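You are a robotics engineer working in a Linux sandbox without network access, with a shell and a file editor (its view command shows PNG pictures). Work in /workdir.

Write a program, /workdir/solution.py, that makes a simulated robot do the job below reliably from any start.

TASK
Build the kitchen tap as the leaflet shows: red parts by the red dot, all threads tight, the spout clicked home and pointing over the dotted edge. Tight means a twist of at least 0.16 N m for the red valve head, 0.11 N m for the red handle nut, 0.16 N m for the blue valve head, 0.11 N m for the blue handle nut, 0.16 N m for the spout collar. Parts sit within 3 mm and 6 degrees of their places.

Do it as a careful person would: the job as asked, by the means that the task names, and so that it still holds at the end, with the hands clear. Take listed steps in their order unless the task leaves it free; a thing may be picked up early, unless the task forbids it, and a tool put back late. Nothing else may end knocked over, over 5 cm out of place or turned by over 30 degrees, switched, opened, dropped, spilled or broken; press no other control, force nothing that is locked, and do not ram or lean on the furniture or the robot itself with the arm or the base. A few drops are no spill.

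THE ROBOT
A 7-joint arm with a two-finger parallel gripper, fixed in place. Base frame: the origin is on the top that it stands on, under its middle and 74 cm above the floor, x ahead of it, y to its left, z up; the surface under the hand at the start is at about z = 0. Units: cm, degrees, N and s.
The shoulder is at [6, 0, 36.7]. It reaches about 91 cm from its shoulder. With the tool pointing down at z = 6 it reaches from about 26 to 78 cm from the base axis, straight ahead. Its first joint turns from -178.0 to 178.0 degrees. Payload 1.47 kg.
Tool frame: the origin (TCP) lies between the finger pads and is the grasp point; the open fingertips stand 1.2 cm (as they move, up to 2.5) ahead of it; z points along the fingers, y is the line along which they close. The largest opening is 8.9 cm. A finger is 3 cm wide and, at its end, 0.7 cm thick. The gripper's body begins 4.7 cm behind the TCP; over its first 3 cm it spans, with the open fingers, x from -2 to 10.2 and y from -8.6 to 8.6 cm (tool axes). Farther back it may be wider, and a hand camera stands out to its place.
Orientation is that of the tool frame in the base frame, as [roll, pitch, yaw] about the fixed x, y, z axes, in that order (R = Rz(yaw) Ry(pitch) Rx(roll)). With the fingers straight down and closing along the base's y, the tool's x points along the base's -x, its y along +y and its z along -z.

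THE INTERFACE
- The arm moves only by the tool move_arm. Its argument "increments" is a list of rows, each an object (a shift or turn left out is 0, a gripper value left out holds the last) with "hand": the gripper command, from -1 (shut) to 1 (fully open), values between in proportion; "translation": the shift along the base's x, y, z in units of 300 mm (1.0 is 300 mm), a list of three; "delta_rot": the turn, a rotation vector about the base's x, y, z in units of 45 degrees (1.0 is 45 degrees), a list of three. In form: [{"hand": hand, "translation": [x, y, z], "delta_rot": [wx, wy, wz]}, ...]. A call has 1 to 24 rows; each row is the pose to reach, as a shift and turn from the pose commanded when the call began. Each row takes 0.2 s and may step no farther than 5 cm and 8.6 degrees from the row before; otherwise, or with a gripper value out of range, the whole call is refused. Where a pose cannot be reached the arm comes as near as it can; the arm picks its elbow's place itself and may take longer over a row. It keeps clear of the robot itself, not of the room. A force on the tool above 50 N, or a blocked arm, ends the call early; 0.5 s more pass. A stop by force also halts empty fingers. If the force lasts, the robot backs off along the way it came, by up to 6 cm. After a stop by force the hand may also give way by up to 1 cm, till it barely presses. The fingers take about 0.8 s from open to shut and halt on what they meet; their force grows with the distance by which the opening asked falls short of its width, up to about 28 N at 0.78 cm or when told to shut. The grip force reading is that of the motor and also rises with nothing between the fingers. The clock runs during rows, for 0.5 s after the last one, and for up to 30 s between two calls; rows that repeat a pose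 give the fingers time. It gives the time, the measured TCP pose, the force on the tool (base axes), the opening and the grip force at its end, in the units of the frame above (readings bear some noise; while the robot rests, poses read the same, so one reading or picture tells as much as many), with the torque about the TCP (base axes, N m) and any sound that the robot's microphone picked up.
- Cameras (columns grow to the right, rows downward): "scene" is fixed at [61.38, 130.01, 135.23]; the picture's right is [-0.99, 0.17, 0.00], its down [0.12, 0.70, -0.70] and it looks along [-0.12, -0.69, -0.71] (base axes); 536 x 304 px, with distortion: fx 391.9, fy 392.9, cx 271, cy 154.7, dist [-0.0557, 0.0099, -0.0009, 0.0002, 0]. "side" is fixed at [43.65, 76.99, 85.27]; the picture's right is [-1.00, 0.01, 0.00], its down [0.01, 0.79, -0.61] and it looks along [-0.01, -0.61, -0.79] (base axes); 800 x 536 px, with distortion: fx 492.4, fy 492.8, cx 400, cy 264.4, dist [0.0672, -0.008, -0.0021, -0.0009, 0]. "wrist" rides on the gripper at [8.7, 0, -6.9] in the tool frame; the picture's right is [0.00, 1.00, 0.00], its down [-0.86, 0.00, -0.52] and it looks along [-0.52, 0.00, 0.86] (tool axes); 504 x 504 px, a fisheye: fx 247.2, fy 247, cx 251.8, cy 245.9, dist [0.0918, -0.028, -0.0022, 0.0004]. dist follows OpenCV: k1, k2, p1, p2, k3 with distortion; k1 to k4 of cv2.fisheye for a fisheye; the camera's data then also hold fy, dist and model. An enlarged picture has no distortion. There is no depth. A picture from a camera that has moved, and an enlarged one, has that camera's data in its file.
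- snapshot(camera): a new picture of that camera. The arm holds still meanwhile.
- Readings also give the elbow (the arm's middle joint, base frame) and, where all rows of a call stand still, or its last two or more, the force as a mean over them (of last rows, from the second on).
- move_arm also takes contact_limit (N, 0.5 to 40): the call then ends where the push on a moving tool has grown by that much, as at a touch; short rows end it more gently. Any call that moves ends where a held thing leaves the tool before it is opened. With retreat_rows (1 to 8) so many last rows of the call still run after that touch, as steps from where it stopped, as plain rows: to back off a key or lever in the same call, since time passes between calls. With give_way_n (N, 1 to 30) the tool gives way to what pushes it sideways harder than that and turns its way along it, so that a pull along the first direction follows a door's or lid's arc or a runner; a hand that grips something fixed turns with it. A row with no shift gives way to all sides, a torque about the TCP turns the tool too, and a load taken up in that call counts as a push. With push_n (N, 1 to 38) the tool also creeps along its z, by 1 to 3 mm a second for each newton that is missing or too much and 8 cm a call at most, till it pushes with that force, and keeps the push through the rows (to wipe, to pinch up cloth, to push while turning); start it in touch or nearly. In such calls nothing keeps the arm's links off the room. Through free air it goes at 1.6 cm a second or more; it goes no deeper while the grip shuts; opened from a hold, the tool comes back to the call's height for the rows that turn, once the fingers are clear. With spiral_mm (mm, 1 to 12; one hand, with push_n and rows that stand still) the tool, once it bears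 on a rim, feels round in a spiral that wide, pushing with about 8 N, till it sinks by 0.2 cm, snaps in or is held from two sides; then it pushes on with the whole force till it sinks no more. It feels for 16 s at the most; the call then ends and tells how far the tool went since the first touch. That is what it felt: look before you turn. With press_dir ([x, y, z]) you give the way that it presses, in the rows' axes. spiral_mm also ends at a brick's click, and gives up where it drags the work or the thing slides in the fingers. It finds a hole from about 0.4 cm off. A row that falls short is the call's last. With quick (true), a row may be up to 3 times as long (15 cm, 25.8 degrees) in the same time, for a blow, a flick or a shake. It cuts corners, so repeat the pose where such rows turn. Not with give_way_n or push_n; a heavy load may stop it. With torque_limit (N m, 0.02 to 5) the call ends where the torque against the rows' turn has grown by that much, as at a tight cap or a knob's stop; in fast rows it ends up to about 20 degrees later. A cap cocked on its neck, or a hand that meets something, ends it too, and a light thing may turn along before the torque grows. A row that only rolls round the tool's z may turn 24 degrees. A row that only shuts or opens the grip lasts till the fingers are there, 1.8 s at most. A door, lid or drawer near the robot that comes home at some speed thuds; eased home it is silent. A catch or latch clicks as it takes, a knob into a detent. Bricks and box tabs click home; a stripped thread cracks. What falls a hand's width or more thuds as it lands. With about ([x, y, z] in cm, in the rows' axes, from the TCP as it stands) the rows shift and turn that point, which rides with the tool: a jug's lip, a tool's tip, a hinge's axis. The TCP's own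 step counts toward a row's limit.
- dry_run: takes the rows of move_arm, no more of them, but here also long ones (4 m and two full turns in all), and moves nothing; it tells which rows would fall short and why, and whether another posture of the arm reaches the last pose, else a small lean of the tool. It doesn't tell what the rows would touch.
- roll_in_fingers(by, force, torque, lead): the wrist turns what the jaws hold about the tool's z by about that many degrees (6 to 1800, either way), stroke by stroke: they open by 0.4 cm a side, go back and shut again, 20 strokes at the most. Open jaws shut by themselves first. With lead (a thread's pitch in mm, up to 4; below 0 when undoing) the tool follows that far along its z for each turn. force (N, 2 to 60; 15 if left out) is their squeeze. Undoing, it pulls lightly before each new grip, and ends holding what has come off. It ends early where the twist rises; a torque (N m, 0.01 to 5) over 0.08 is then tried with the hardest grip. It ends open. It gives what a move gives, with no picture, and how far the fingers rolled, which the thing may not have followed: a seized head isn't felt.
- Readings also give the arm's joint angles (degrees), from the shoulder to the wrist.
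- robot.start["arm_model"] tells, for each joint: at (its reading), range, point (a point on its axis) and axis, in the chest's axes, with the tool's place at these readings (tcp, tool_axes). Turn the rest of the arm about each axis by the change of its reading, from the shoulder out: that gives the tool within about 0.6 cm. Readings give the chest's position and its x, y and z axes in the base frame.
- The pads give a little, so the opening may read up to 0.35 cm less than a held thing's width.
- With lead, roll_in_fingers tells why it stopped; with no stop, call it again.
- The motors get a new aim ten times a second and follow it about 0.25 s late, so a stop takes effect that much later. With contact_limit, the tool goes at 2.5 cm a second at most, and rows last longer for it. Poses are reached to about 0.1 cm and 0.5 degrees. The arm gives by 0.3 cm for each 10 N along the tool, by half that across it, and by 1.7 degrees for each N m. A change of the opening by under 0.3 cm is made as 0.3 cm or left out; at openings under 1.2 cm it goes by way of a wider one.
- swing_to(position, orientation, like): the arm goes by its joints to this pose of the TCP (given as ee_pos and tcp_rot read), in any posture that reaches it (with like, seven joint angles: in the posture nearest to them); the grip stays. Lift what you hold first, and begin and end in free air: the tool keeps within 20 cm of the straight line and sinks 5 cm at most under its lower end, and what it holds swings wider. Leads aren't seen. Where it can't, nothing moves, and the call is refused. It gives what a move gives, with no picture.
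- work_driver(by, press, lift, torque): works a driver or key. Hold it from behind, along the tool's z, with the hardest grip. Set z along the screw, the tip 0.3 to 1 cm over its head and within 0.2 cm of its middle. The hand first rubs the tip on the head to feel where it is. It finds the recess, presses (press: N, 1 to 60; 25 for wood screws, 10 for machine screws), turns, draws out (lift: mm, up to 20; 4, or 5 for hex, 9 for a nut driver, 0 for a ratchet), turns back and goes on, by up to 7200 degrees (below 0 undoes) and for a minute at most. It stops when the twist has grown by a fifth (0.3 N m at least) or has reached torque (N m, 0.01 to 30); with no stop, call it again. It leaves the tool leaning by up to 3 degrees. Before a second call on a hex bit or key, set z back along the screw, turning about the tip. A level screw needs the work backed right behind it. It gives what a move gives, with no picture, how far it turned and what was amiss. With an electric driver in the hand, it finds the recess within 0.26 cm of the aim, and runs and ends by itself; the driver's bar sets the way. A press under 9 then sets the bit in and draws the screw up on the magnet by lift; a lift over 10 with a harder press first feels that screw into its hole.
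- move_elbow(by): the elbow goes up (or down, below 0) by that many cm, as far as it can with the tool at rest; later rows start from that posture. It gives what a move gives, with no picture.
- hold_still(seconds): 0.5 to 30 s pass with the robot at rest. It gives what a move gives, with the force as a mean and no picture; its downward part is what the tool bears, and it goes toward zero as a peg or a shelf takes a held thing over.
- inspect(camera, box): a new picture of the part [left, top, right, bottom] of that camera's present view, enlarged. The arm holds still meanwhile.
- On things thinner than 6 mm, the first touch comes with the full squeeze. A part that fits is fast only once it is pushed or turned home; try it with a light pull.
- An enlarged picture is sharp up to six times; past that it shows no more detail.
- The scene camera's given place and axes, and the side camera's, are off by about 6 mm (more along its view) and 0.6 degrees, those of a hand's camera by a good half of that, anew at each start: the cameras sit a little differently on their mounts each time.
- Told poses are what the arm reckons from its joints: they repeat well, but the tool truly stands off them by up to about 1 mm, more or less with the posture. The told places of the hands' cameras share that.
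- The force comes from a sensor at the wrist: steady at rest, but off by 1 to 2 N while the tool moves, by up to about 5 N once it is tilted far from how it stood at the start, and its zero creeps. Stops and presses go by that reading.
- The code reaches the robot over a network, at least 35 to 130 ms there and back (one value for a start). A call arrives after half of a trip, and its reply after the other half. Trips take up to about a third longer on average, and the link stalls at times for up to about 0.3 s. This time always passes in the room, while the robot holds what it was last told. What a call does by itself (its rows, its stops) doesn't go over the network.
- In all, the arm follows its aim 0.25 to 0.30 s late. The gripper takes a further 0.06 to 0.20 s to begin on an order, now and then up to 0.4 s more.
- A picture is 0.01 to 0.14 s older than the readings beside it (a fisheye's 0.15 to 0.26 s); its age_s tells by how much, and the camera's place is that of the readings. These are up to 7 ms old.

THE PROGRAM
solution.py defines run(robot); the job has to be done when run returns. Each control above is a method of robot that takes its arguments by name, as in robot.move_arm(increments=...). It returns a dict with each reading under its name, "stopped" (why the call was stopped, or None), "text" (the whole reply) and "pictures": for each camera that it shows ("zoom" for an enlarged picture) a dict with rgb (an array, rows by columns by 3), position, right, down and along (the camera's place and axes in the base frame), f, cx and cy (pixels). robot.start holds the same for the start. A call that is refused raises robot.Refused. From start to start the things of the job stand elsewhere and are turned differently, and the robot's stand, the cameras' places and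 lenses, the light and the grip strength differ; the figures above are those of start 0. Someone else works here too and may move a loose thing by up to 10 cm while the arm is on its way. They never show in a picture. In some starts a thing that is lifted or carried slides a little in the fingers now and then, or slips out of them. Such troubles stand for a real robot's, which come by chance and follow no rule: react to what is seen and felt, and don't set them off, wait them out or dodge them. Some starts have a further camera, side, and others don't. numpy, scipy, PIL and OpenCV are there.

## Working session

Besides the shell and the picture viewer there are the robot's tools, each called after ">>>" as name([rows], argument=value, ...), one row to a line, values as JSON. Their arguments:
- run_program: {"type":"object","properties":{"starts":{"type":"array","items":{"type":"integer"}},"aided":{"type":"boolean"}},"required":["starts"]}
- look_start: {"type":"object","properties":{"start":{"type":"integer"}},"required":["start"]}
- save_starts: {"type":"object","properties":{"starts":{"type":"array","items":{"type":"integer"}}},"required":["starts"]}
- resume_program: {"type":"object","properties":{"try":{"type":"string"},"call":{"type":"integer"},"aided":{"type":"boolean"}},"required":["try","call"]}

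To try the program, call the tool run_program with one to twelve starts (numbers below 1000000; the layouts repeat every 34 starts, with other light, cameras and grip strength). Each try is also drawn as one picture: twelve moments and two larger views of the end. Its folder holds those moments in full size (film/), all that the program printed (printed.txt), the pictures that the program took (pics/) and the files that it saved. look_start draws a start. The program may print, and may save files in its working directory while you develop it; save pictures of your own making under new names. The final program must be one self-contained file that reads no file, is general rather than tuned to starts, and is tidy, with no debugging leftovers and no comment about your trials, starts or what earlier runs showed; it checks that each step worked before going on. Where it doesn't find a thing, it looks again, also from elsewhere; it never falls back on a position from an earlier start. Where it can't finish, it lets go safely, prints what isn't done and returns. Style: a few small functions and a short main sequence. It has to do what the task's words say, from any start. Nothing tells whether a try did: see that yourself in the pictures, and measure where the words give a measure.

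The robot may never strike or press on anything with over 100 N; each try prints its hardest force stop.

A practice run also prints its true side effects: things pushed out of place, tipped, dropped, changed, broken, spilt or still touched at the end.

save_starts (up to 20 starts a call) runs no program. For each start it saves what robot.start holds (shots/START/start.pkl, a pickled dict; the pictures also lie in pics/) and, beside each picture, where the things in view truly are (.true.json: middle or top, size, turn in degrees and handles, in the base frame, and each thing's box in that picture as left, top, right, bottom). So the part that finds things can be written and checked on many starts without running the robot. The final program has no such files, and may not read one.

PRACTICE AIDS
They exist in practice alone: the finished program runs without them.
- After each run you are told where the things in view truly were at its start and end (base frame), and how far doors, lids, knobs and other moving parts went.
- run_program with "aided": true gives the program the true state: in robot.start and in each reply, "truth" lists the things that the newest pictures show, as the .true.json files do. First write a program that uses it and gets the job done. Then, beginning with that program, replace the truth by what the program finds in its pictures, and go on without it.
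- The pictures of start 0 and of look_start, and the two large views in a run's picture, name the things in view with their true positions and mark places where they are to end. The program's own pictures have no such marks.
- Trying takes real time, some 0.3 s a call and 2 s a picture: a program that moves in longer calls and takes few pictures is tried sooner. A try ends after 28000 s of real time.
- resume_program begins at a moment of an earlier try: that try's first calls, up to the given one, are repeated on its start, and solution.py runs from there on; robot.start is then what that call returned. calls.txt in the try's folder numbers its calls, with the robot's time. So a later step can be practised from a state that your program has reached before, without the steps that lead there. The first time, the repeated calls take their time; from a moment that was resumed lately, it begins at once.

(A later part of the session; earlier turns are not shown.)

```bash
cd /workdir; cat src/p3_vision.py src/p4_finding.py
```

```text
# ---------------------------------------------------------------- seeing

BINS = 8
FAINT = 0.04


class View:
    """An enlarged wrist picture, with what the matching needs of it."""

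    def __init__(self, picture, distance, mount, hand=()):
        self.told = shift(picture["position"])
        self.told[:3, :3] = np.array([picture["right"], picture["down"], picture["along"]]).T
        self.pose, self.rgb = self.told @ mount, picture["rgb"]
        self.f, self.centre = picture["f"], np.array([picture["cx"], picture["cy"]])
        self.pixel, self.clear = distance / self.f, np.ones(self.rgb.shape[:2], np.uint8)
        for *centre, radius in hand:
            ring = carry(aligned(shift(centre), self.eye - centre) @ turn(Z, np.arange(0, 360, 30)), X[None] * radius)[:, 0]
            if local(self.pose, ring)[:, 2].min() > 1:
                cv2.fillConvexPoly(self.clear, np.int32(self.project(ring)), 0)

    @property
    def eye(self):
        return place_of(self.pose)

    def project(self, points):
        seen = local(self.pose, points)
        return seen[..., :2] / np.maximum(seen[..., 2:], 1e-3) * self.f + self.centre

    def shows(self, points, margin=2):
        """Which of the points lie in the picture, and not behind the hand."""
        pixels = self.project(points)
        inside = np.clip(pixels, margin, np.array(self.rgb.shape[1::-1]) - 1 - margin)
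        return (inside == pixels).all(-1) & (self.clear[inside[..., 1].astype(int), inside[..., 0].astype(int)] > 0)

    def logs(self, zoom=1.0):
        small = cv2.resize(self.rgb, None, fx=zoom, fy=zoom, interpolation=cv2.INTER_AREA)
        return np.log(blur(np.float32(small), 0.7 if self.pixel / zoom > 0.04 else 1.2) + 8)

    def packed_logs(self):
        return np.int16(self.logs() * 4096)

    def sample(self, points):
        pixels = np.float32(self.project(points))
        return cv2.remap(self.packed_logs, pixels, None, cv2.INTER_LINEAR, borderMode=cv2.BORDER_REPLICATE) / 4096

    def coarse(self):
        """The zoom of a coarse copy, and its maps: edges by direction, then the colours."""
        zoom = min(1.0, self.pixel / 0.07)
        logs = self.logs(zoom)
        down, right = np.gradient(logs, axis=(0, 1))
        slopes = [norm(right * np.cos(a) + down * np.sin(a)) for a in np.arange(BINS) * np.float32(np.pi / BINS)]
        maps = [saturate(slopes[k] - slopes[k - BINS // 2]) for k in range(BINS)]
        maps = [blur(cv2.dilate(m, np.ones((2, 2)), anchor=(0, 0)) + cv2.dilate(m, np.ones((2, 2))), 0.7) / 2
                for m in maps] + colours(logs)
        return zoom, np.uint8(np.array(maps) * 255)


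def blur(image, width):
    return cv2.GaussianBlur(image, (0, 0), width)


def saturate(slope):
    slope = np.maximum(slope, 0)
    return slope / (slope + FAINT)


def colours(logs):
    """How much each pixel is brass (which may glare), red, blue or none of them."""
    warm, yellow = logs[..., 0] - logs[..., 1], logs[..., 1] - logs[..., 2]
    brass, red, blue, glare = (np.clip(share, 0, 1) for share in (
        (yellow - 0.5 * warm - 0.33) / 0.2, (warm - 0.8 * yellow - 0.17) / 0.15, (-warm - yellow - 0.25) / 0.3,
        (logs[..., 1] - 5.3) / 0.15))
    return [np.maximum(brass, 0.8 * glare), red, blue, 1 - np.maximum(np.maximum(brass / 2, red), blue)]


def edges_in(view, shape, pose, span):
    """For the shape's outline at this pose: how far off the picture's edges lie, and how clear they are."""
    points, across, weights = shape.outline(local(pose, view.eye))
    points, across = carry(pose, points), across @ pose[:3, :3].T
    shown = view.shows(points, 4)
    points, across, weights = points[shown], across[shown], weights[shown]
    if len(points) == 0:
        return points, across, weights, weights, weights
    count = int(span / view.pixel) + 2
    steps = np.arange(-count, count + 1) * view.pixel
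    lines = points[:, None] + across[:, None] * steps[:, None]
    along = np.cross(across, unit(view.eye - points))[:, None] * view.pixel
    before, after = view.sample(lines - along), view.sample(lines + along)
    slope = norm(np.gradient(before + after, axis=1)) / 2
    clear = saturate(slope - norm(after - before) / 2)
    peak = (slope >= np.roll(slope, 1, 1)) & (slope >= np.roll(slope, -1, 1))
    best = (peak * clear * np.exp(-(steps / (span + view.pixel)) ** 2))[:, 1:-1].argmax(1) + 1
    rows = np.arange(len(best))
    low, top, high = slope[rows, best - 1], slope[rows, best], slope[rows, best + 1]
    offsets = steps[best] + view.pixel * np.clip((high - low) / (2 * (2 * top - low - high) + 1e-9), -1, 1)
    return points, across, weights, offsets, clear[rows, best] * peak[rows, best]


def fit(shape, pose, views, spans=(0.2, 0.12, 0.08, 0.05), slack=(2, 2, 2, 30, 30, 30), calibrate=False):
    """Moves the pose, by about its slack at most, till the outline lies on the pictures' edges.

    Gives the pose and how well it fits, from 0 to 1. To calibrate, the camera's mount is moved as well.
    """
    slack = np.array([*slack, *np.array([0.3, 0.3, 0.3, 0.4, 0.4, 0.4]) * (1 if calibrate else 1e-6)])
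    stiffness, moved = np.diag((0.02 / slack) ** 2), np.zeros(12)
    for span in spans:
        rows = []
        for view in views:
            points, across, weights, offsets, clear = edges_in(view, shape, pose, span)
            swing, sway = (np.radians(np.cross(points - c, across)) for c in (place_of(pose), view.eye))
            axes, noise = view.pose[:3, :3], np.hypot(span / 3, view.pixel / 2)
            rows.append(np.column_stack([across, swing, -across @ axes, -sway @ axes, offsets,
                                         weights * clear * (0.02 / noise) ** 2 * 10, np.full(len(clear), noise)]))
        rows = np.vstack(rows)
        effect, (offsets, weights, noise), step = rows[:, :12], rows[:, 12:].T, np.zeros(12)
        for _ in range(5):
            trust = effect.T * weights / (1 + ((offsets - effect @ step) / noise) ** 2)
            step = np.linalg.solve(trust @ effect + stiffness, trust @ offsets - stiffness @ moved)
        pose, moved = shift(step[:3]) @ turned(pose, step[3:6]), moved + step
        for view in views if calibrate else ():
            view.pose = view.pose @ shift(step[6:9]) @ turn(step[9:])
    return pose, mean_of_best([agreement(view, shape, pose) for view in views])


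def agreement(view, shape, pose):
    """How well one picture bears out the shape at this pose: its edges in all directions, and its colours."""
    _, across, weights, offsets, clear = edges_in(view, shape, pose, 0.03)
    if weights.sum() < 1:
        return np.nan
    matched = weights * clear * np.exp(-(offsets / np.hypot(0.05, view.pixel)) ** 2)
    across = unit(across @ view.pose[:3, :2])
    wanted = (across.T * weights) @ across + np.eye(2) * weights.sum() / 100
    edges = np.linalg.eigvals(np.linalg.solve(wanted, (across.T * matched) @ across)).real.min()
    spots, colour = shape.visible_spots(local(pose, view.eye))
    shown = view.shows(carry(pose, spots))
    if not shown.any():
        return edges
    shares = np.array(colours(view.sample(carry(pose, spots[shown])[None])[0]))
    return edges * (0.3 + 0.7 * min(shares[c, colour[shown] == c].mean() for c in set(colour[shown])))


def mean_of_best(scores):
    """The mean over the better views: in some of them something may be in the way."""
    scores = sorted((score for score in scores if not np.isnan(score)), reverse=True)
    return float(np.mean(scores[:np.clip(len(scores) - 1, 2, 3)])) if scores else 0.0


@functools.lru_cache(maxsize=4000)
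def template(shape, polar, azimuth):
    """Twice twenty points of the outline, for two directions, and twelve coloured spots, as seen from this direction."""
    eye = axis_of(turn(Z, azimuth) @ turn(Y, polar)) * 40
    points, across, weights = shape.outline(eye)
    sideways = (across @ turn(Z, azimuth)[:3, 1]) ** 2
    chosen = np.hstack([np.searchsorted(np.cumsum(share), (np.arange(20) + 0.5) / 20 * share.sum())
                        for share in (weights * (0.02 + sideways), weights * (1.02 - sideways))])
    spots, colour = shape.visible_spots(eye)
    if len(spots) == 0:
        spots, colour = np.zeros((1, 3)), np.array([PLAIN])
    picked = np.linspace(0, len(spots) - 1, 12).round().astype(int)
    return np.vstack([points[chosen], spots[picked]]), across[chosen], colour[picked]


def coarse_scores(view, shape, poses, offsets):
    """How well each pose, shifted by each offset, lies on the picture's edges and colours."""
    toward = unit(np.einsum("nij,ni->nj", poses[:, :3, :3], view.eye - place_of(poses)))
    azimuth = heading(toward)
    if shape.round_about_z:
        poses, azimuth = poses @ turn(Z, azimuth), azimuth * 0
    keys = zip(np.round(angle_between(toward, Z) / 4) * 4, np.round(azimuth / 15) * 15)
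    points, across, colour = (np.array(column) for column in zip(*(template(shape, *key) for key in keys)))
    points = carry(poses, points)
    pixels = view.project(points)
    across = view.project(points[:, :40] + 0.01 * across @ np.swapaxes(poses[:, :3, :3], 1, 2)) - pixels[:, :40]
    layer = np.hstack([np.round(heading(across) / 180 * BINS).astype(int) % BINS, BINS + colour])
    zoom, maps = view.coarse
    middle = points.mean((0, 1))
    strides = [1, maps.shape[2]]
    slides = np.int32(np.round((view.project(middle + offsets) - view.project(middle)) * zoom) @ strides)
    cells = np.clip(np.round((pixels + 0.5) * zoom - 0.5), 0, np.array(maps.shape[:0:-1]) - 1) @ strides
    values = maps.take(np.int32(layer * maps[0].size + cells)[..., None] + slides, mode="clip")
    upright, level, tint = (part.sum(1, np.uint16) / (255 * part.shape[1]) for part in np.split(values, [20, 40], 1))
    return np.minimum(upright, level) * (0.3 + 0.7 * tint)


def search(shape, poses, offsets, views, count=3):
    """The few best of the poses, each at its best offset, with their coarse scores."""
    scores = np.sort([coarse_scores(view, shape, poses, offsets) for view in views], 0)
    scores = scores[int(len(views) > 2):].mean(0)
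    best = np.argsort(-scores.max(1))[:count]
    return [(shift(offsets[scores[k].argmax()]) @ poses[k], scores[k].max()) for k in best]


# ---------------------------------------------------------------- finding things

MAP_CELL, MAP_SIZE = 0.25, 560
ON_TABLE = (2, 2, 0.001, 0.001, 0.001, 5)


def top_view(view, image, frame):
    """The picture as a map of the frame's x-y plane, and which cells of the map it shows."""
    plane = inverse(view.pose) @ frame @ shift(-FLAT * MAP_CELL * MAP_SIZE / 2)
    lens = np.array([[view.f, 0, view.centre[0]], [0, view.f, view.centre[1]], [0, 0, 1]])
    matrix = lens @ (plane[:3, [0, 1, 3]] * [MAP_CELL, MAP_CELL, 1])
    image, shown = (cv2.warpPerspective(source, matrix, (MAP_SIZE, MAP_SIZE), flags=cv2.WARP_INVERSE_MAP | 1)
                    for source in (image, cv2.erode(np.float32(view.clear), np.ones((9, 9)))))
    cells = np.arange(MAP_SIZE)
    ahead = matrix[2, 0] * cells + matrix[2, 1] * cells[:, None] + matrix[2, 2] > 0
    return image, (shown > 0.99) & ahead


def mosaic(views, measure, frame):
    """The mean of a measure of the pictures, as a map; nearer views count for more."""
    total, count = np.zeros((2, MAP_SIZE, MAP_SIZE), np.float32)
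    for view in views:
        image, shown = top_view(view, measure(view), frame)
        total, count = total + image * shown / view.pixel, count + shown / view.pixel
    return np.float32(total / np.maximum(count, 1e-6))


def peaks(values, apart, count, least=0.0):
    """The places of a map's highest peaks."""
    size = 2 * int(apart / MAP_CELL) + 1
    rows, columns = np.nonzero((values == cv2.dilate(values, np.ones((size, size)))) & (values > least))
    best = np.argsort(-values[rows, columns])[:count]
    return np.column_stack([(np.column_stack([columns[best], rows[best]]) - MAP_SIZE / 2) * MAP_CELL, best * 0])


def cell_of(place):
    return tuple(np.clip(np.round(place[..., 1::-1] / MAP_CELL + MAP_SIZE / 2), 0, MAP_SIZE - 1).astype(int).T)


def tints(view):
    logs = view.logs()
    return logs[..., 0] - logs[..., 1], logs[..., 1] - logs[..., 2]


def darker_wood(view):
    warm, yellow = tints(view)
    return np.clip((warm - 0.7 * yellow + 0.06) / 0.16, 0, 1) * np.clip(warm / 0.1 - 1, 0, 1)


def paper(view):
    warm, yellow = tints(view)
    return np.clip((0.4 - abs(warm) - abs(yellow)) / 0.2, 0, 1) * np.clip(view.logs()[..., 1] - 3.7, 0, 1)


def blue_cloth(view):
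    return colours(view.logs())[BLUE]


def unrest(view):
    """High where edges run in all directions, which wood grain and shadows do not."""
    down, right = np.gradient(np.log(blur(np.float32(view.rgb), 0.1 / view.pixel) + 50), axis=(0, 1))
    xx, yy, xy = ((a * b).sum(-1) for a, b in ((right, right), (down, down), (right, down)))
    scale = 1 / (xx + yy + (0.7 * view.pixel) ** 2)
    xx, yy, xy = (blur(product * scale, 0.8 / view.pixel) for product in (xx, yy, xy))
    return np.sqrt(np.maximum(xx + yy - np.hypot(xx - yy, 2 * xy), 0))


def tap_in(view):
    """The body's pose by its red and its blue dot, and how well it fits."""
    frame = shift([*view.eye[:2], DECK])
    logs, shown = top_view(view, view.logs(), frame)
    warm, yellow = logs[..., 0] - logs[..., 1], logs[..., 1] - logs[..., 2]
    shown = cv2.erode(np.uint8(shown), np.ones((9, 9)))
    reds, blues = (peaks((blur(tint, 1.5) - blur(tint, 5)) * shown, 2, 12, 0.01) + [*view.eye[:2], 0]
                   for tint in (warm - 0.5 * yellow, -warm - yellow))
    results = [(None, 0)]
    for red, blue in itertools.product(reds, blues):
        if abs(norm(red - blue) - 2 * DOT[0]) < 1.2:
            pose = shift((red + blue) / 2) @ turn(Z, heading(red - blue)) @ shift(-Y * DOT[1])
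            pose, score = fit(SHAPES["deck"], pose, [view], (0.8, 0.4, 0.2), ON_TABLE)
            results.append((pose, score * view.shows(carry(pose, SHAPES["deck"].edges[:, :3])).mean()))
    return max(results, key=lambda result: result[1])


def patches(values, frame, half, count):
    """Poses of the rectangles of this half size that stand out most from what lies before and beside them."""
    cells = grid(*[np.arange(-120, 121) * MAP_CELL] * 2, [0]).reshape(241, 241, 3).swapaxes(0, 1)
    best, spins = np.zeros((2, MAP_SIZE, MAP_SIZE), np.float32)
    for spin in range(-30, 31, 2):
        own = local(turn(Z, spin), cells)[..., :2]
        beyond = (abs(own) - half).max(-1)
        inner, outer = (beyond < 0) & (beyond > -2.5), (beyond > 0) & (beyond < 2.5) & (own[..., 1] > -half[1])
        score = cv2.filter2D(values, -1, np.float32(inner / inner.sum() - outer / outer.sum()))
        best, spins = np.maximum(best, score), np.where(score > best, spin, spins)
    return [frame @ shift(place) @ turn(Z, spins[cell_of(place)]) for place in peaks(best, 20, count, 0.2)]


def rise_of(name, tilt):
    """How far a part's middle lies over its lowest point."""
    return max(r * np.sin(np.radians(tilt)) - z * np.cos(np.radians(tilt)) for r, z, *_ in SHAPES[name].profile)


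def resting(name, floors):
    """The ways in which a part may stand, lean or lie over the origin, on floors of these heights."""
    poses = []
    for tilt, floor in itertools.product(KINDS[name].tilts, floors):
        rise = floor + rise_of(name, tilt)
        step = 360 if tilt % 180 == 0 else 15 if rise_of(name, 0) > rise_of(name, 90) else 45
        for bearing, spin in itertools.product(range(0, 360, step), range(0, 90, 10 if name == "handle" else 90)):
            poses.append(shift(Z * rise) @ turn(Z, bearing) @ turn(Y, tilt) @ turn(Z, spin))
    return np.array(poses)


def refine(shape, pose, views, reach, swing):
    """The best pose within this reach and swing of the given one, and how well it fits."""
    spins = grid(*[np.linspace(-swing, swing, 5)] * 2, [0] if shape.round_about_z else [-swing / 2, 0, swing / 2])
    offsets = grid(*[np.linspace(-reach, reach, 9)] * 3)
    found = search(shape, pose @ turn(spins), offsets[norm(offsets) <= reach * 1.1], views, 1)
    return fit(shape, found[0][0], views, (0.15, 0.08, 0.05))


def views_of(points, views, count=3):
    """The sharpest few of the views that show the points, one from each viewpoint."""
    chosen = []
    for view in sorted(views, key=lambda view: norm(view.eye - points[0]) / view.f):
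        if view.shows(points).mean() > 0.85 and all(norm(view.eye - other.eye) > 3 for other in chosen):
            chosen.append(view)
    return chosen[:count]


def recognise(place, names, floors, views, reach=2.2):
    """Which of the named parts may lie at about this place."""
    guesses = []
    for name in names:
        poses = shift(place * FLAT) @ resting(name, floors)
        guesses += [Thing(name, *guess) for guess in search(SHAPES[name], poses, disc(reach, 0.16), views, 2)]
    guesses.sort(key=lambda guess: -evidence(guess, 0.3))
    return [Thing(guess.name, *refine(SHAPES[guess.name], guess.pose, views, 0.5, 8))
            for guess in guesses[:4] if guess.score > 0.42]


def evidence(thing, by_chance=0.1):
    """A large outline is less likely than a small one to fit by chance, and flat parts seldom lie on their side."""
    size = norm(SHAPES[thing.name].walls[:, [2, 6]]).max()
    unusual = tilt_of(thing.pose) > 60 and KINDS[thing.name] is not HEAD
    return (thing.score * (0.8 if unusual else 1) - by_chance) * np.sqrt(size)


def overlap(thing, obstacles):
    balls = thing.balls()
    return (distances(obstacles, balls[:, :3]) < 0.4 * balls[:, 3]).any()


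def spout_in(views, boards):
    """The spout, standing in its block on one of the boards."""
    stems = []
    for board, offset in itertools.product(boards, grid(*[np.arange(-12, 13, 3)] * 2, [-SHAPES["spout"].foot])):
        pose = board @ shift(offset)
        near = views_of(place_of(pose) + np.outer([-9, -4, 1, 6], Z), views, 4)
        stems += [(*search(SHAPES["stem"], pose[None], disc(2.1, 0.15), near, 1)[0], near)] if len(near) > 1 else []
    found = [spout_at(pose, 0.75, near) for pose, _, near in sorted(stems, key=lambda stem: -stem[1])[:16]]
    return max(found, key=lambda thing: thing.score, default=None)


def spout_at(pose, reach, views):
    (pose, _), = search(SHAPES["spout"], pose @ turn(Z, np.arange(0, 360, 3)), disc(reach, 0.15), views, 1)
    return Thing("spout", *fit(SHAPES["spout"], pose, views, (0.5, 0.3, 0.15, 0.08, 0.05), (1, 1, 0.05, 2, 2, 10)))


STAND = [box(shift([-0.5, 4.25, 5]), (13.5, 17.25, 5)), cylinder(shift(X * 6), 7, 10, 40),
         cylinder(shift([-10, 17, 0]), 5, 10, 100)]


class Bench:
    """What is known of the table: the tap, the fixtures round it, and the parts."""

    def __init__(self, tap):
        self.tap, self.boards, self.rails, self.loose, self.fitted = tap, [], [], [], []
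        self.floors = [box(tap @ shift([0, 1.14, DECK / 2]), (13.5, 6, DECK / 2))]
        self.fixtures, self.surveys = list(STAND), 0
        for side in (BLUE_SIDE, MIDDLE, RED_SIDE):
            self.fixtures += [cylinder(self.socket(side), 1.45, DECK, 7), cylinder(self.socket(side), 1.15, 7, MOUTH)]

    def socket(self, side):
        return self.tap @ shift(X * side * SOCKET_PITCH)

    def seat(self, name, side):
        return self.socket(side) @ shift(Z * (KINDS[name].seat - SHAPES[name].foot)) @ turn(Z, 90)

    def obstacles(self, without=None):
        things = [thing for thing in self.loose + self.fitted if thing is not without]
        return self.floors + self.rails + self.fixtures + obstacles_of(things)

    def wanted(self):
        """How many of each part are not yet on the tap."""
        return collections.Counter(name for name, _ in LEAFLET[len(self.fitted):])

    def floor_heights(self, points):
        heights = np.zeros(len(points))
        for pose, half, _ in self.floors + self.rails:
            over = (abs(local(pose, points)) < half)[:, :2].all(1)
            heights[over] = np.maximum(heights[over], pose[2, 3] + half[2])
        return heights

    def recognise(self, place, views, reach=2.2):
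        floors = set(self.floor_heights(place + disc(3.5, 0.5)).round(1))
        floors |= {2.0} if floors & {1.2} and not self.rails else set()
        found = recognise(place, self.wanted().keys() - {"spout"}, floors, views, reach)
        solid = self.fixtures + obstacles_of(self.fitted)
        return [thing for thing in found if not overlap(thing, solid)
                and min(abs(thing.pose[2, 3] - rise_of(thing.name, tilt_of(thing.pose)) - floor) for floor in floors) < 0.6]

    def add_fixtures(self, views):
        """Finds the boards, the leaflet and the spout's block; tells whether all are there."""
        level = self.tap @ shift(Z * BOARD[2])
        boards = [fit(SHAPES["board"], pose, views, (0.4, 0.2, 0.1), ON_TABLE)[0]
                  for pose in patches(mosaic(views, darker_wood, level), level, BOARD[:2], 2)]
        feet = patches(mosaic(views, paper, self.tap), self.tap, (21, 1.25), 5)
        sheets = [fit(SHAPES["leaflet"], foot @ shift(Y * 1.25), views, (1, 0.5, 0.25, 0.1), ON_TABLE) for foot in feet]
        spout = spout_in(views, boards)
        say('sheets', [(place_of(inverse(self.tap) @ p)[:2], round(s, 2)) for p, s in sheets], 'spout', spout.score)  #D
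        if not sheets or spout is None or spout.score < 0.3:
            return False
        sheet, _ = max(sheets, key=lambda result: result[1])
        wall = self.tap @ shift([0, local(self.tap, place_of(sheet))[1] - 30, 50])
        block = shift(place_of(spout.pose @ shift(Z * -12)) * FLAT + Z * 3) @ turn(Z, heading(spout.pose[:3, 0]))
        self.boards, self.loose = boards, [spout]
        self.floors += [box(board @ shift(-Z * BOARD[2] / 2), BOARD * [1, 1, 0.5], 1.5) for board in boards]
        self.fixtures += [box(sheet @ LEAFLET_LEAN @ shift([0, -1, 15]), (21.5, 1.5, 15.5)), box(wall, (100, 10, 50)),
                          box(sheet @ shift([0, -10, 2]), (21.5, 8, 2)), box(block, (2.3, 2.3, 1.7)),
                          box(sheet @ shift([0, -14, 8]), (21.5, 4, 8))]
        return True

    def find_rails(self):
        """Gaskets that lie above a board lie on a rail along it."""
        rails = []
        for board in self.boards:
            places = [local(board, place_of(thing.pose)) for thing in self.loose if thing.name == "gasket"]
            across = [place[1] for place in places if (abs(place[:2]) < BOARD[:2]).all() and place[2] > 0.5]
            rails += [box(board @ shift([0, np.median(across), 0.4]), (11.7, 0.7, 0.4))] if across else []
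        return rails

    def restless_places(self, views):
        """Places on the table where something may lie, the likeliest first."""
        level = self.tap @ shift(Z * 1.5)
        interest = mosaic(views, unrest, level) * (blur(mosaic(views, blue_cloth, level), 10) < 0.25)
        cells = grid(np.arange(-56, 56, 0.5), np.arange(-24, 44, 0.5), [0])
        places = carry(level, cells[np.argsort(-interest[cell_of(cells)])[:len(cells) // 2]])
        return places[(distances(self.fixtures, places) > 0.7) & (distances(self.fixtures, places + Z * 6) > 0)]

    def list_parts(self, views):
        """Works through the restless places till all parts are surely found."""
        places, guesses, sure = self.restless_places(views), [], []
        spout = [thing for thing in self.loose if thing.name == "spout"]
        for count in range(80):
            if len(places) == 0 or (len(sure) == self.wanted().total() and count > 2 * len(sure)):
                break
            near = views_of(places[0] + disc(2.5, 2.5), views)
            guesses += self.recognise(places[0], near) if len(near) > 1 else []
            self.loose = spout + self.likeliest(guesses)
            sure = [thing for thing in self.loose if evidence(thing) > 0.24]
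            places = places[(norm(places - places[0]) > 2.3) & (distances(obstacles_of(sure), places) > 0.8)]
        self.rails = self.rails or self.find_rails()
        say('places', count, [(t.name, local(self.tap, place_of(t.pose)).round(1).tolist(), int(tilt_of(t.pose)), round(t.score, 2)) for t in self.loose])  #D
        self.guesses = guesses  #D

    def likeliest(self, guesses):
        """The best of the guesses that go together, no more of a kind than the leaflet has."""
        wanted, chosen = self.wanted(), []
        for guess in sorted(guesses, key=lambda guess: -evidence(guess)):
            if wanted[guess.name] > 0 and evidence(guess) > 0.1 and not any(
                    overlap(guess, other.obstacles()) for other in chosen if norm(place_of(guess.pose - other.pose)) < 6):
                wanted[guess.name] -= 1
                chosen.append(guess)
        return chosen
```

```bash
cd /workdir; cat src/p5_arm.py src/p6_looking.py src/p7_planning.py
```

```text
# ---------------------------------------------------------------- the arm and the room it needs

FOOT, SHOULDER_JOINT = X * 6, np.array([6, 0, 36.7])
DOWN = turn(X, 180)
WIDEST = 8.9


def fingertip(opening):
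    """How far the fingertips stand ahead of the TCP."""
    return np.sqrt(5.5 ** 2 - ((opening - 1.9) / 2) ** 2) - 2.98


def hand_balls(opening):
    """Balls that fill the fingers, the hand and the wrist, with a margin that grows towards the wrist."""
    pad, tip = opening / 2, fingertip(opening)
    half = np.vstack([
        grid([-1.5, -0.5, 0.5, 1.5], [pad + 0.05, pad + 0.7], [tip], [0.08]),
        grid([-0.9, 0.9], [pad + 0.65], [tip - 0.8], [0.7]),
        grid([-0.8, 0.8], [pad + 0.95], [tip - 1.8, tip - 3], [1]),
        grid([-0.5, 0.5], [pad + 1.7], [tip - 4.4], [1.5]),
        grid([0], [pad + 2.4], [-3.9], [1.9]), grid([0], [pad / 2 + 4.4], [-6.5], [2.4]),
        grid([-0.3, 2], [1.2, 3.7], [-6.7], [2.1]), grid([0.8], [2.5], [-9, -12], [3.6]),
        grid([-4.9], [1.2], [-9.5, -11.7], [2.5]), grid([6], [0.5], [-7.8, -10.5], [2]),
        grid([9.3], [0.5], [-7.8], [2.2]), grid([0], [0], [-16, -21], [6]), grid([0], [0], [-30], [10])])
    return np.vstack([half, (half * [1, -1, 1, 1])[half[:, 1] > 0]])


def polar(pose):
    """Reach, bearing and height from the arm's foot, the tool's lean (two figures) and its twist."""
    out = place_of(pose) - FOOT
    own = turn(Z, -heading(out)) @ pose @ DOWN
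    lean = unit(np.cross(Z, axis_of(own))) * tilt_of(own)[..., None]
    twist = heading((turn(-lean) @ own)[..., :3, 0])
    return np.stack([norm(out[..., :2]), heading(out), out[..., 2], lean[..., 0], lean[..., 1], twist], -1)


def from_polar(rows):
    reach, bearing, height, _, _, twist = rows.T
    out = shift(np.outer(reach, X) + np.outer(height, Z))
    return shift(FOOT) @ turn(Z, bearing) @ out @ turn(rows[:, 3:] * [1, 1, 0]) @ turn(Z, twist) @ DOWN


def effort(poses):
    """How awkward each pose is for the arm; infinite where it is surely out of reach."""
    wrist = place_of(poses) - 27 * axis_of(poses)
    near, far = norm((wrist - FOOT)[..., :2]), norm(wrist - SHOULDER_JOINT)
    _, _, _, aside, inward, twist = np.moveaxis(polar(poses), -1, 0)
    cost = (np.maximum(21 - near, 0) / 2) ** 2 + (np.maximum(far - 68, 0) / 2) ** 2
    cost += (twist / 130) ** 4 + (twist / 200) ** 2 + (aside / 45) ** 2 + (inward / 55) ** 2
    return np.where((near > 15) & (far < 76) & (abs(twist) < 165) & (np.hypot(aside, inward) < 66), cost, np.inf)


def line(start, end, step=4.5):
    """Poses along the straight way, without the start."""
    way, spin = place_of(end) - place_of(start), turn_between(start, end)
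    count = int(max(norm(way) / step, norm(spin) / min(8, 4 * step))) + 1
    return np.array([shift(way * k / count) @ turned(start, spin * k / count) for k in range(1, count + 1)])


def arch(start, end, height):
    """Poses along the way up to this height, round the arm's foot and down."""
    first, last = polar(start), polar(end)
    corners = [first, first.copy(), last.copy(), last]
    corners[1][2], corners[2][2] = max(first[2], height), max(last[2], height)
    rows = []
    for a, b in zip(corners[:-1], corners[1:]):
        reach, bearing, rise, *lean, twist = b - a
        length = norm(np.array([reach, rise, np.radians(bearing) * max(a[0], b[0])]))
        angle = np.hypot(norm(np.array(lean)), abs(bearing + twist)) + 0.3 * min(abs(bearing), abs(twist))
        count = int(max(length / 4, angle / 6.5) + 0.99)
        rows += [a + (b - a) * k / count for k in range(1, count + 1)] + [b] * (count > 0)
    return from_polar(np.array(rows + [last]))


def backed(pose, distance):
    return pose @ shift(-Z * distance)


def free_way(start, end, obstacles, balls):
    """The lowest way that keeps clear of the obstacles, and over things that may have been moved."""
    ends = gaps(obstacles, np.array([start, end]), balls).min(0)
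    margin, best = np.clip(ends - 0.1, 0, 1.5), (np.inf, None)
    for height, before, after in sorted(itertools.product(range(10, 50, 3), (0, 6, 12), (0, 6, 12)), key=sum):
        first, last = backed(start, before), backed(end, after)
        middle = arch(first, last, height)
        way = np.concatenate([line(start, first)[:before], middle, line(last, end)[:after]])
        corners = np.concatenate([[start], way])
        between = shift(np.diff(place_of(corners), axis=0) / 2) @ corners[:-1]
        low = (carry(middle, balls[:, :3])[..., 2] - balls[:, 3]).min(1) < 8
        aside = [norm((place_of(middle) - place_of(pose))[:, :2]) > 3 for pose in (first, last)]
        lack = (margin - gaps(obstacles, np.concatenate([way, between]), balls)).max() + (low & aside[0] & aside[1]).any()
        lack += 0.7 * np.isinf(effort(middle)).any()
        if lack <= 0:
            return way
        best = min(best, (lack, way), key=lambda option: option[0])
    if best[0] > 1.4:
        raise Trouble("there is no free way for the arm")
    return best[1]


class Arm:
    """The robot's controls in terms of poses. What it holds is kept as a thing in the tool's frame."""

    def __init__(self, robot):
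        self.robot, self.asked, self.mount, self.held = robot, WIDEST, np.eye(4), None
        self.note(robot.start)
        self.aim = self.pose
        self.lens = robot.start["pictures"]["wrist"]
        self.camera = inverse(self.pose) @ View(self.lens, 1, self.mount).pose

    def note(self, reply):
        self.reply, self.opening, self.force = reply, reply["opening"], np.array(reply["force"])
        self.pose = shift(reply["ee_pos"])
        self.pose[:3, :3] = Rotation.from_euler("xyz", reply["tcp_rot"], degrees=True).as_matrix()

    def rows(self, poses):
        return [{"hand": float(np.clip(2 * self.asked / WIDEST - 1, -1, 1)),
                 "translation": ((place_of(pose) - place_of(self.aim)) / 30).tolist(),
                 "delta_rot": (turn_between(self.aim, pose) / 45).tolist()} for pose in poses]

    def follow(self, poses, **limits):
        """Moves through the poses; tells whether the arm got through them."""
        for first in range(0, len(poses), 24):
            part = poses[first:first + 24]
            self.note(self.robot.move_arm(increments=self.rows(part), **limits))
            short = self.reply["stopped"] or "out of reach" in self.reply["text"]
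            self.aim = self.pose if short else part[-1]
            if short:
                say('    short', self.reply['stopped'], extra(self.reply)) if not limits else 0  #D
                return False
        return True

    def go(self, pose, step=4.5, **limits):
        return self.follow(line(self.aim, pose, step), **limits)

    def feel_to(self, pose):
        """Moves slowly; tells whether it got there without a touch."""
        return self.go(pose, 0.35, contact_limit=4)

    def travel(self, pose, obstacles):
        balls = hand_balls(self.opening)
        if not self.follow(free_way(self.aim, pose, obstacles, np.vstack([balls, self.held.balls()]) if self.held else balls)):
            raise Trouble("the arm did not get there")
        if abs(self.reply["joint angles"][2]) > 25:
            self.note(self.robot.move_elbow(by=30))
        self.settle()

    def settle(self):
        self.note(self.robot.hold_still(seconds=0.5))

    def set_opening(self, opening):
        self.asked = opening
        self.follow([self.aim])

    def unwind(self):
        """Rolls the wrist back towards the middle of its range."""
        angle = -self.reply["joint angles"][6] - self.reply["joint angles"][2]
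        self.follow(self.aim @ turn(Z, np.linspace(0, angle, int(abs(angle) / 20) + 2)[1:]))

    def can_follow(self, *stops):
        """Whether a dry run reaches all these poses, one after the other."""
        legs = [arch(a, b, 15) for a, b in zip([self.aim, *stops], stops)]
        poses = [leg[k] for leg in legs for k in np.unique(np.linspace(len(leg) - 1, 0, 24 // len(legs), dtype=int))]
        return not self.robot.dry_run(increments=self.rows(poses))["would fall short"]

    def sees(self, poses, target, within):
        """Whether, from these poses, the target lies near the picture's middle and not below the fingers."""
        camera = poses @ self.camera
        seen = np.einsum("...i,...ij", target - place_of(camera), camera[..., :3, :3])
        off = angle_between(seen, Z)
        return (off < within) & (off * unit(seen[..., :2])[..., 1] < within / 3.5)

    def look(self, target, radius):
        """An enlarged picture of a ball round the target."""
        seen = local(self.pose @ self.camera, target)
        off = np.radians(angle_between(seen, Z))
        middle = unit(seen[:2]) * off * (1 + self.lens["dist"][0] * off ** 2 + self.lens["dist"][1] * off ** 4)
        middle = middle * self.lens["f"] + [self.lens["cx"], self.lens["cy"]]
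        half = max(42, self.lens["f"] * np.arctan(radius / norm(seen)))
        size = np.array(self.lens["rgb"].shape[1::-1])
        middle = np.clip(middle, half, size - half)
        reply = self.robot.inspect(camera="wrist", box=[int(v) for v in (*(middle - half), *(middle + half))])
        balls = hand_balls(self.opening)
        hand = np.column_stack([carry(self.pose, balls[:, :3]), balls[:, 3]])[balls[:, 2] > -7]
        return View(reply["pictures"]["zoom"], norm(seen), self.mount, hand)


# ---------------------------------------------------------------- looking round

HIGH = 38


def go_high(arm, reach, bearing, twist=0):
    """Takes the hand to a place above everything on the table."""
    pose = from_polar(np.array([[np.clip(reach, 30, 60), bearing, HIGH, 0, 0, twist]]))[0]
    if not arm.follow(arch(arm.aim, pose, HIGH)):
        raise Trouble("the arm did not get above the table")
    if abs(arm.reply["joint angles"][2]) > 25:
        arm.note(arm.robot.move_elbow(by=30))
    arm.settle()


def measure_tap(arm, tap):
    """Fits the tap, and how the camera truly sits on the hand, to close pictures from four sides."""
    decks, sockets = [], []
    for twist, lean, distance in ((0, 0, 23), (-85, 15, 21), (85, -15, 21), (0, 0, 14)):
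        pose = turn(Z, polar(tap)[1] + twist) @ turn(Y, lean) @ DOWN
        eye = place_of(tap) + Z * MOUTH - pose[:3, :3] @ [-0.35, 0, 0.94] * distance
        arm.travel(shift(eye - place_of(pose @ arm.camera)) @ pose, Bench(tap).obstacles())
        arm.settle()
        decks.append(arm.look(place_of(tap) + Z * DECK, 15))
        sockets += [arm.look(place_of(Bench(tap).socket(side)) + Z * SHOULDER, 4.5) for side in (-1, 0, 1)]
    tap, _ = fit(SHAPES["deck"], tap, decks, (1, 0.7, 0.4, 0.2, 0.15), ON_TABLE, True)
    for view in sockets:
        view.pose = view.told @ inverse(decks[0].told) @ decks[0].pose
    tap, score = fit(SHAPES["sockets"], tap, sockets, (0.2, 0.15, 0.1, 0.06, 0.04, 0.04), ON_TABLE, True)
    say('tap', place_of(tap), heading(tap[:3, 0]), score)  #D
    return tap, inverse(sockets[0].told) @ sockets[0].pose, score


def find_tap(arm):
    for reach, bearing in itertools.product((38, 55, 30), (0, 35, -35, 70, -70, 110, -110)):
        try:
            go_high(arm, reach, bearing)
            tap, score = tap_in(arm.look(place_of(arm.pose) * FLAT, 26))
            say('tap seen', score)  #D
            if score > 0.25:
                tap, mount, score = measure_tap(arm, tap)
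                if score > 0.35:
                    arm.mount = mount
                    return tap
        except Trouble as trouble:
            print("Looking on for the tap:", trouble)
    raise Trouble("the tap's body is nowhere to be seen")


def overview(arm, tap, attempt, targets):
    """Pictures of the targets (place and radius) from a row of viewpoints, which differ with each attempt."""
    along, across, twist = ((0, 3, 0), (8, 14, 25), (-8, -4, -25))[attempt % 3]
    stations = carry(tap, grid(np.arange(-44, 45, 22) + along, [across], [0]))
    if norm(stations[-1] - place_of(arm.pose)) < norm(stations[0] - place_of(arm.pose)):
        stations = stations[::-1]
    views = []
    for station in stations:
        go_high(arm, norm(station - FOOT) + 2, heading(station - FOOT), twist)
        views += [arm.look(place, radius) for place, radius in targets if arm.sees(arm.pose, place, 50)]
    return views


def survey(arm, bench):
    """Looks over the whole table and lists the loose parts anew."""
    tiles = [(place, 18) for place in carry(bench.tap, grid([-40, -14, 14, 40], [-4, 22], [0]))]
    sides = [(place, 21) for place in carry(bench.tap, grid([-32, 32], [5], [10]))]
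    arm.set_opening(WIDEST)
    for _ in range(3):
        views = overview(arm, bench.tap, bench.surveys, tiles + ([] if bench.boards else sides))
        bench.surveys += 1
        keep_views(views, bench)  #D
        if bench.boards or bench.add_fixtures(views):
            return bench.list_parts(views)
    raise Trouble("the boards, the leaflet and the spout are not all to be seen")


def viewpoints(arm, target, distance, obstacles):
    """Handy poses with a free view of the target from about this distance, the best first."""
    reach, bearing = polar(shift(target))[:2]
    rows = grid(reach + np.arange(-20, 13, 4), bearing + np.degrees(np.arange(-12, 13, 4) / max(reach, 25)),
                target[2] + distance + np.array([-9, -5, 0, 6]), [0], [-15, 0, 15], [-80, -40, 0, 40, 80])
    poses = from_polar(rows[rows[:, 0] > 10])
    rays = place_of(poses @ arm.camera) - target
    cost = effort(poses) + ((norm(rays) - distance) / 4) ** 2 + ((angle_between(rays, Z) - 28) / 15) ** 2
    cost += abs(polar(poses)[:, 5]) / 60
    order = np.argsort(np.where(arm.sees(poses, target, 35), cost, np.inf))[:500]
    poses, rays = poses[order[cost[order] < 30]], rays[order[cost[order] < 30]]
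    sight = distances(obstacles, target + unit(rays)[:, None] * np.arange(4, 26)[:, None]).min(1) > 1.2
    clear = (gaps(obstacles, poses, hand_balls(WIDEST)).min(1) > 1.5) & arm.sees(poses, target, 35)
    return [*poses[clear & sight], *poses[clear & ~sight]]


def close_views(arm, bench, thing, count=2):
    """Pictures of a thing from different sides."""
    target, radius = place_of(thing.pose), 5.5
    if thing.name == "spout":
        target, radius = carry(thing.pose, np.array([[4, 0, -2]]))[0], 12
    arm.set_opening(WIDEST)
    views, tried = [], []
    for pose in viewpoints(arm, target, 14 + radius, bench.obstacles(thing)):
        ray = place_of(pose @ arm.camera) - target
        if len(views) == count or len(tried) > 12:
            break
        if (gaps(thing.obstacles(), pose, hand_balls(WIDEST)).min() > 1.5
                and all(angle_between(ray, view.eye - target) > 35 for view in views)
                and all(norm(place_of(pose - other)) > 5 for other in tried)):
            tried.append(pose)
            if arm.can_follow(pose):
                arm.travel(pose, bench.obstacles())
                views.append(arm.look(target, radius))
    if len(views) < 2:
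        raise Trouble(f"the {thing.name} cannot be seen from close by")
    return views


def examine(arm, bench, thing):
    """Looks closely at where a thing is thought to be, and notes what is there. Gives the pictures."""
    views = close_views(arm, bench, thing)
    if thing.name == "spout":
        found = [spout_at(thing.pose, 1.2, views)]
    else:
        found = bench.recognise(place_of(thing.pose), views)
    best = max(found, key=evidence, default=None)
    say('  examined', thing.name, local(bench.tap, place_of(thing.pose)), [(t.name, round(t.score, 2), int(tilt_of(t.pose)), round(norm(place_of(t.pose - thing.pose)), 2)) for t in found])  #D
    keep(views, best or thing)  #D
    if best is None or best.score < 0.25:
        bench.loose.remove(thing)
    else:
        thing.name, thing.pose, thing.score = best.name, best.pose, best.score
    return views


def find(arm, bench, name):
    """A loose part of this name, with close pictures of it. Looks over the table again if need be."""
    for attempt in range(4):
        if attempt:
            print(f"Looking for the {name} again")
            survey(arm, bench)
        for thing in sorted(bench.loose, key=lambda thing: (thing.failures, -thing.score)):
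            if thing.name == name:
                thing.failures += 1
                views = examine(arm, bench, thing)
                if thing in bench.loose and thing.name == name:
                    return thing, views
    raise Lost(f"the {name} is nowhere to be seen")


# ---------------------------------------------------------------- choosing a hold

PLAY = 1.2  # by how much the fingers open wider than what they take


@dataclasses.dataclass
class Plan:
    hold: np.ndarray  # the tool in the part's frame
    width: float
    goal: np.ndarray  # where the part is taken to
    onto_tap: bool


def holds_of(name):
    """The ways to hold a part: poses of the tool in its frame, with their widths, leans and costs."""
    spins = np.arange(45, 360, 90) if name == "handle" else np.arange(0, 360, 15)
    leans = [0, *np.outer([-1, 1], [7, 14, *range(22, 140, 8)]).ravel()]
    rows = np.array([(width, height, depth * share, offset * np.sign(lean), spin, lean, number + (1 - share) * 5)
                     for number, (width, height, depth) in enumerate(KINDS[name].grips)
                     for share, offset, spin, lean in itertools.product((1, 0.75, 0.55, 0.35), (0, 0.45, 0.9), spins, leans)
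                     if lean or not offset])
    width, height, depth, offset, spin, lean, cost = rows.T
    poses = shift(np.outer(height + SHAPES[name].foot, Z)) @ turn(Z, spin) @ turn(Y, lean) @ DOWN
    poses = poses @ shift(np.outer(offset, X) + np.outer(depth - fingertip(width), Z))
    return poses, width, lean, cost + offset ** 2


def crowding(obstacles, poses, opening, held=np.zeros((0, 4))):
    """How little room the hand has at each pose; infinite where it would touch something."""
    balls = np.vstack([hand_balls(opening), held])
    room = gaps(obstacles, poses, balls)
    wanted = np.where(balls[:, 3] > 0.1, 0.7, 0.15)
    return np.where(room.min(1) > 0.02, (np.maximum(1 - room / wanted, 0) ** 2).max(1) * 2, np.inf)


def grasps(bench, thing):
    """The holds that are in reach and have room where the thing lies: hold, width, lean and cost."""
    holds, widths, leans, costs = holds_of(thing.name)
    poses = thing.pose @ holds
    costs = costs + effort(poses) + (leans / 60) ** 2
    order = np.argsort(costs)[:min(np.isfinite(costs).sum(), 3000)]
    near = [o for o in bench.obstacles() if distances([o], place_of(thing.pose)[None], 45)[0] < 45]
    others = [o for o in bench.obstacles(thing) if distances([o], place_of(thing.pose)[None], 45)[0] < 45]
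    for obstacles, distance, play in ((others, 0, 0), (near, 0, PLAY), (near, 2, PLAY), (near, 5, PLAY)):
        costs[order] += crowding(obstacles, backed(poses[order], distance), widths[0] + play) / 2
        order = order[np.isfinite(costs[order])]
    return [(holds[k], widths[k], leans[k], costs[k]) for k in order[np.argsort(costs[order])]]


def seats(bench, name, side):
    """The poses in which a part may sit on the tap."""
    spins = {"spout": [0], "handle": range(0, 360, 90)}.get(name, range(0, 360, 15))
    return bench.seat(name, side) @ turn(Z, spins)


def stands(bench, thing):
    """Poses in which to set a part down on a board or the deck, with their costs; it rights itself from a tilt."""
    spots = [carry(board, grid(*[np.arange(-9, 10, 3)] * 2, [0])) for board in bench.boards]
    spots = np.vstack([*spots, carry(bench.tap, grid([-4.5, 4.5], [4.2], [DECK]))])
    radius = KINDS[thing.name].bulk[0][0]
    room = distances(bench.rails + bench.fixtures + obstacles_of(t for t in bench.loose + bench.fitted if t is not thing),
                     spots + Z * 0.5, 9) - radius
    costs = effort(shift(spots + Z * 3) @ turn(Z, heading(spots - FOOT)) @ DOWN) * 3 + np.maximum(4 - room, 0)
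    costs += (norm(spots - place_of(thing.pose)) + norm(spots - place_of(bench.tap))) / 30
    best = [k for k in np.argsort(costs) if room[k] > 1 and costs[k] < 12][:16]
    tilts = [0, 7, 14] + ([] if tilt_of(thing.pose) < 120 else [30, 45, 60, 75, 90])
    return spots[best], costs[best], np.array(tilts)


def best_goals(bench, thing, grasp, poses, costs):
    """Of these goals for the part, the few best for this hold, with their costs."""
    hold, width = grasp[:2]
    costs = costs + effort(poses @ hold)
    costs[gaps([], poses @ hold, hand_balls(width)).min(1) < 0.02] = np.inf
    order = np.argsort(costs)[:min(np.isfinite(costs).sum(), 60)]
    obstacles = bench.obstacles(thing)
    for distance, play in ((0, 0), (0, PLAY), (4, PLAY)):
        costs[order] += crowding(obstacles, backed(poses[order] @ hold, distance), width + play) / 2
        order = order[np.isfinite(costs[order])]
    return [(costs[k], poses[k]) for k in order[np.argsort(costs[order])][:3]]


def plans_onto_tap(bench, thing, options, side):
    """A threaded part goes straight onto the tap only if it stands upright and is held upright."""
    kind = KINDS[thing.name]
    most_lean, most_tilt = (0, 8) if kind.twist else (60, 30)
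    lift = shift(Z * (kind.caught - kind.seat) * 0.7)
    goals = seats(bench, thing.name, side)
    for grasp in [grasp for grasp in options if abs(grasp[2]) <= most_lean and tilt_of(thing.pose) < most_tilt][:60]:
        for cost, goal in best_goals(bench, thing, grasp, lift @ goals, np.zeros(len(goals))):
            yield grasp[3] + 2 * cost + abs(grasp[2]) / 10, Plan(*grasp[:2], inverse(lift) @ goal, True)


def plans_to_stand(bench, thing, options):
    spots, spot_costs, tilts = stands(bench, thing)
    rows = grid(range(len(spots)), np.arange(0, 360, 15), tilts)
    number, bearing, tilt = rows[:, 0].astype(int), rows[:, 1], rows[:, 2]
    rise = np.interp(tilt, tilts, [rise_of(thing.name, angle) for angle in tilts])
    known = {}
    for grasp in options[:600]:
        own = turn(Z, -heading(grasp[0][:3, 1]) + 90)
        key = tuple((own @ grasp[0]).round(2).ravel())
        if key not in known:
            poses = shift(spots[number] + np.outer(rise, Z)) @ turn(Z, bearing) @ turn(Y, -np.sign(grasp[2]) * tilt)
            costs = spot_costs[number] + np.where(tilt < 20, (tilt / 8) ** 2, tilt / 5)
            known[key] = best_goals(bench, thing, (own @ grasp[0], grasp[1]), poses, costs)
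        for cost, goal in known[key]:
            yield grasp[3] + cost, Plan(*grasp[:2], goal @ own, False)


def first_feasible(arm, thing, plans):
    """The cheapest plan that a dry run bears out."""
    failed = []
    for _, plan in sorted(plans, key=lambda option: option[0]):
        stops = np.array([thing.pose @ plan.hold, plan.goal @ plan.hold])
        if len(failed) < 10 and all(norm(turn_between(stops, other)).max() > 12 for other in failed):
            if arm.can_follow(*stops):
                return plan
            failed.append(stops)
    return None


def plan_for(arm, bench, thing, side):
    """How to take a part onto the tap, or else to where it can be taken anew."""
    options = grasps(bench, thing)
    plan = first_feasible(arm, thing, plans_onto_tap(bench, thing, options, side))
    if plan is None and thing.name != "spout":
        plan = first_feasible(arm, thing, plans_to_stand(bench, thing, options))
    if plan is None:
        raise Trouble(f"there is no room to take the {thing.name}")
    return plan
```

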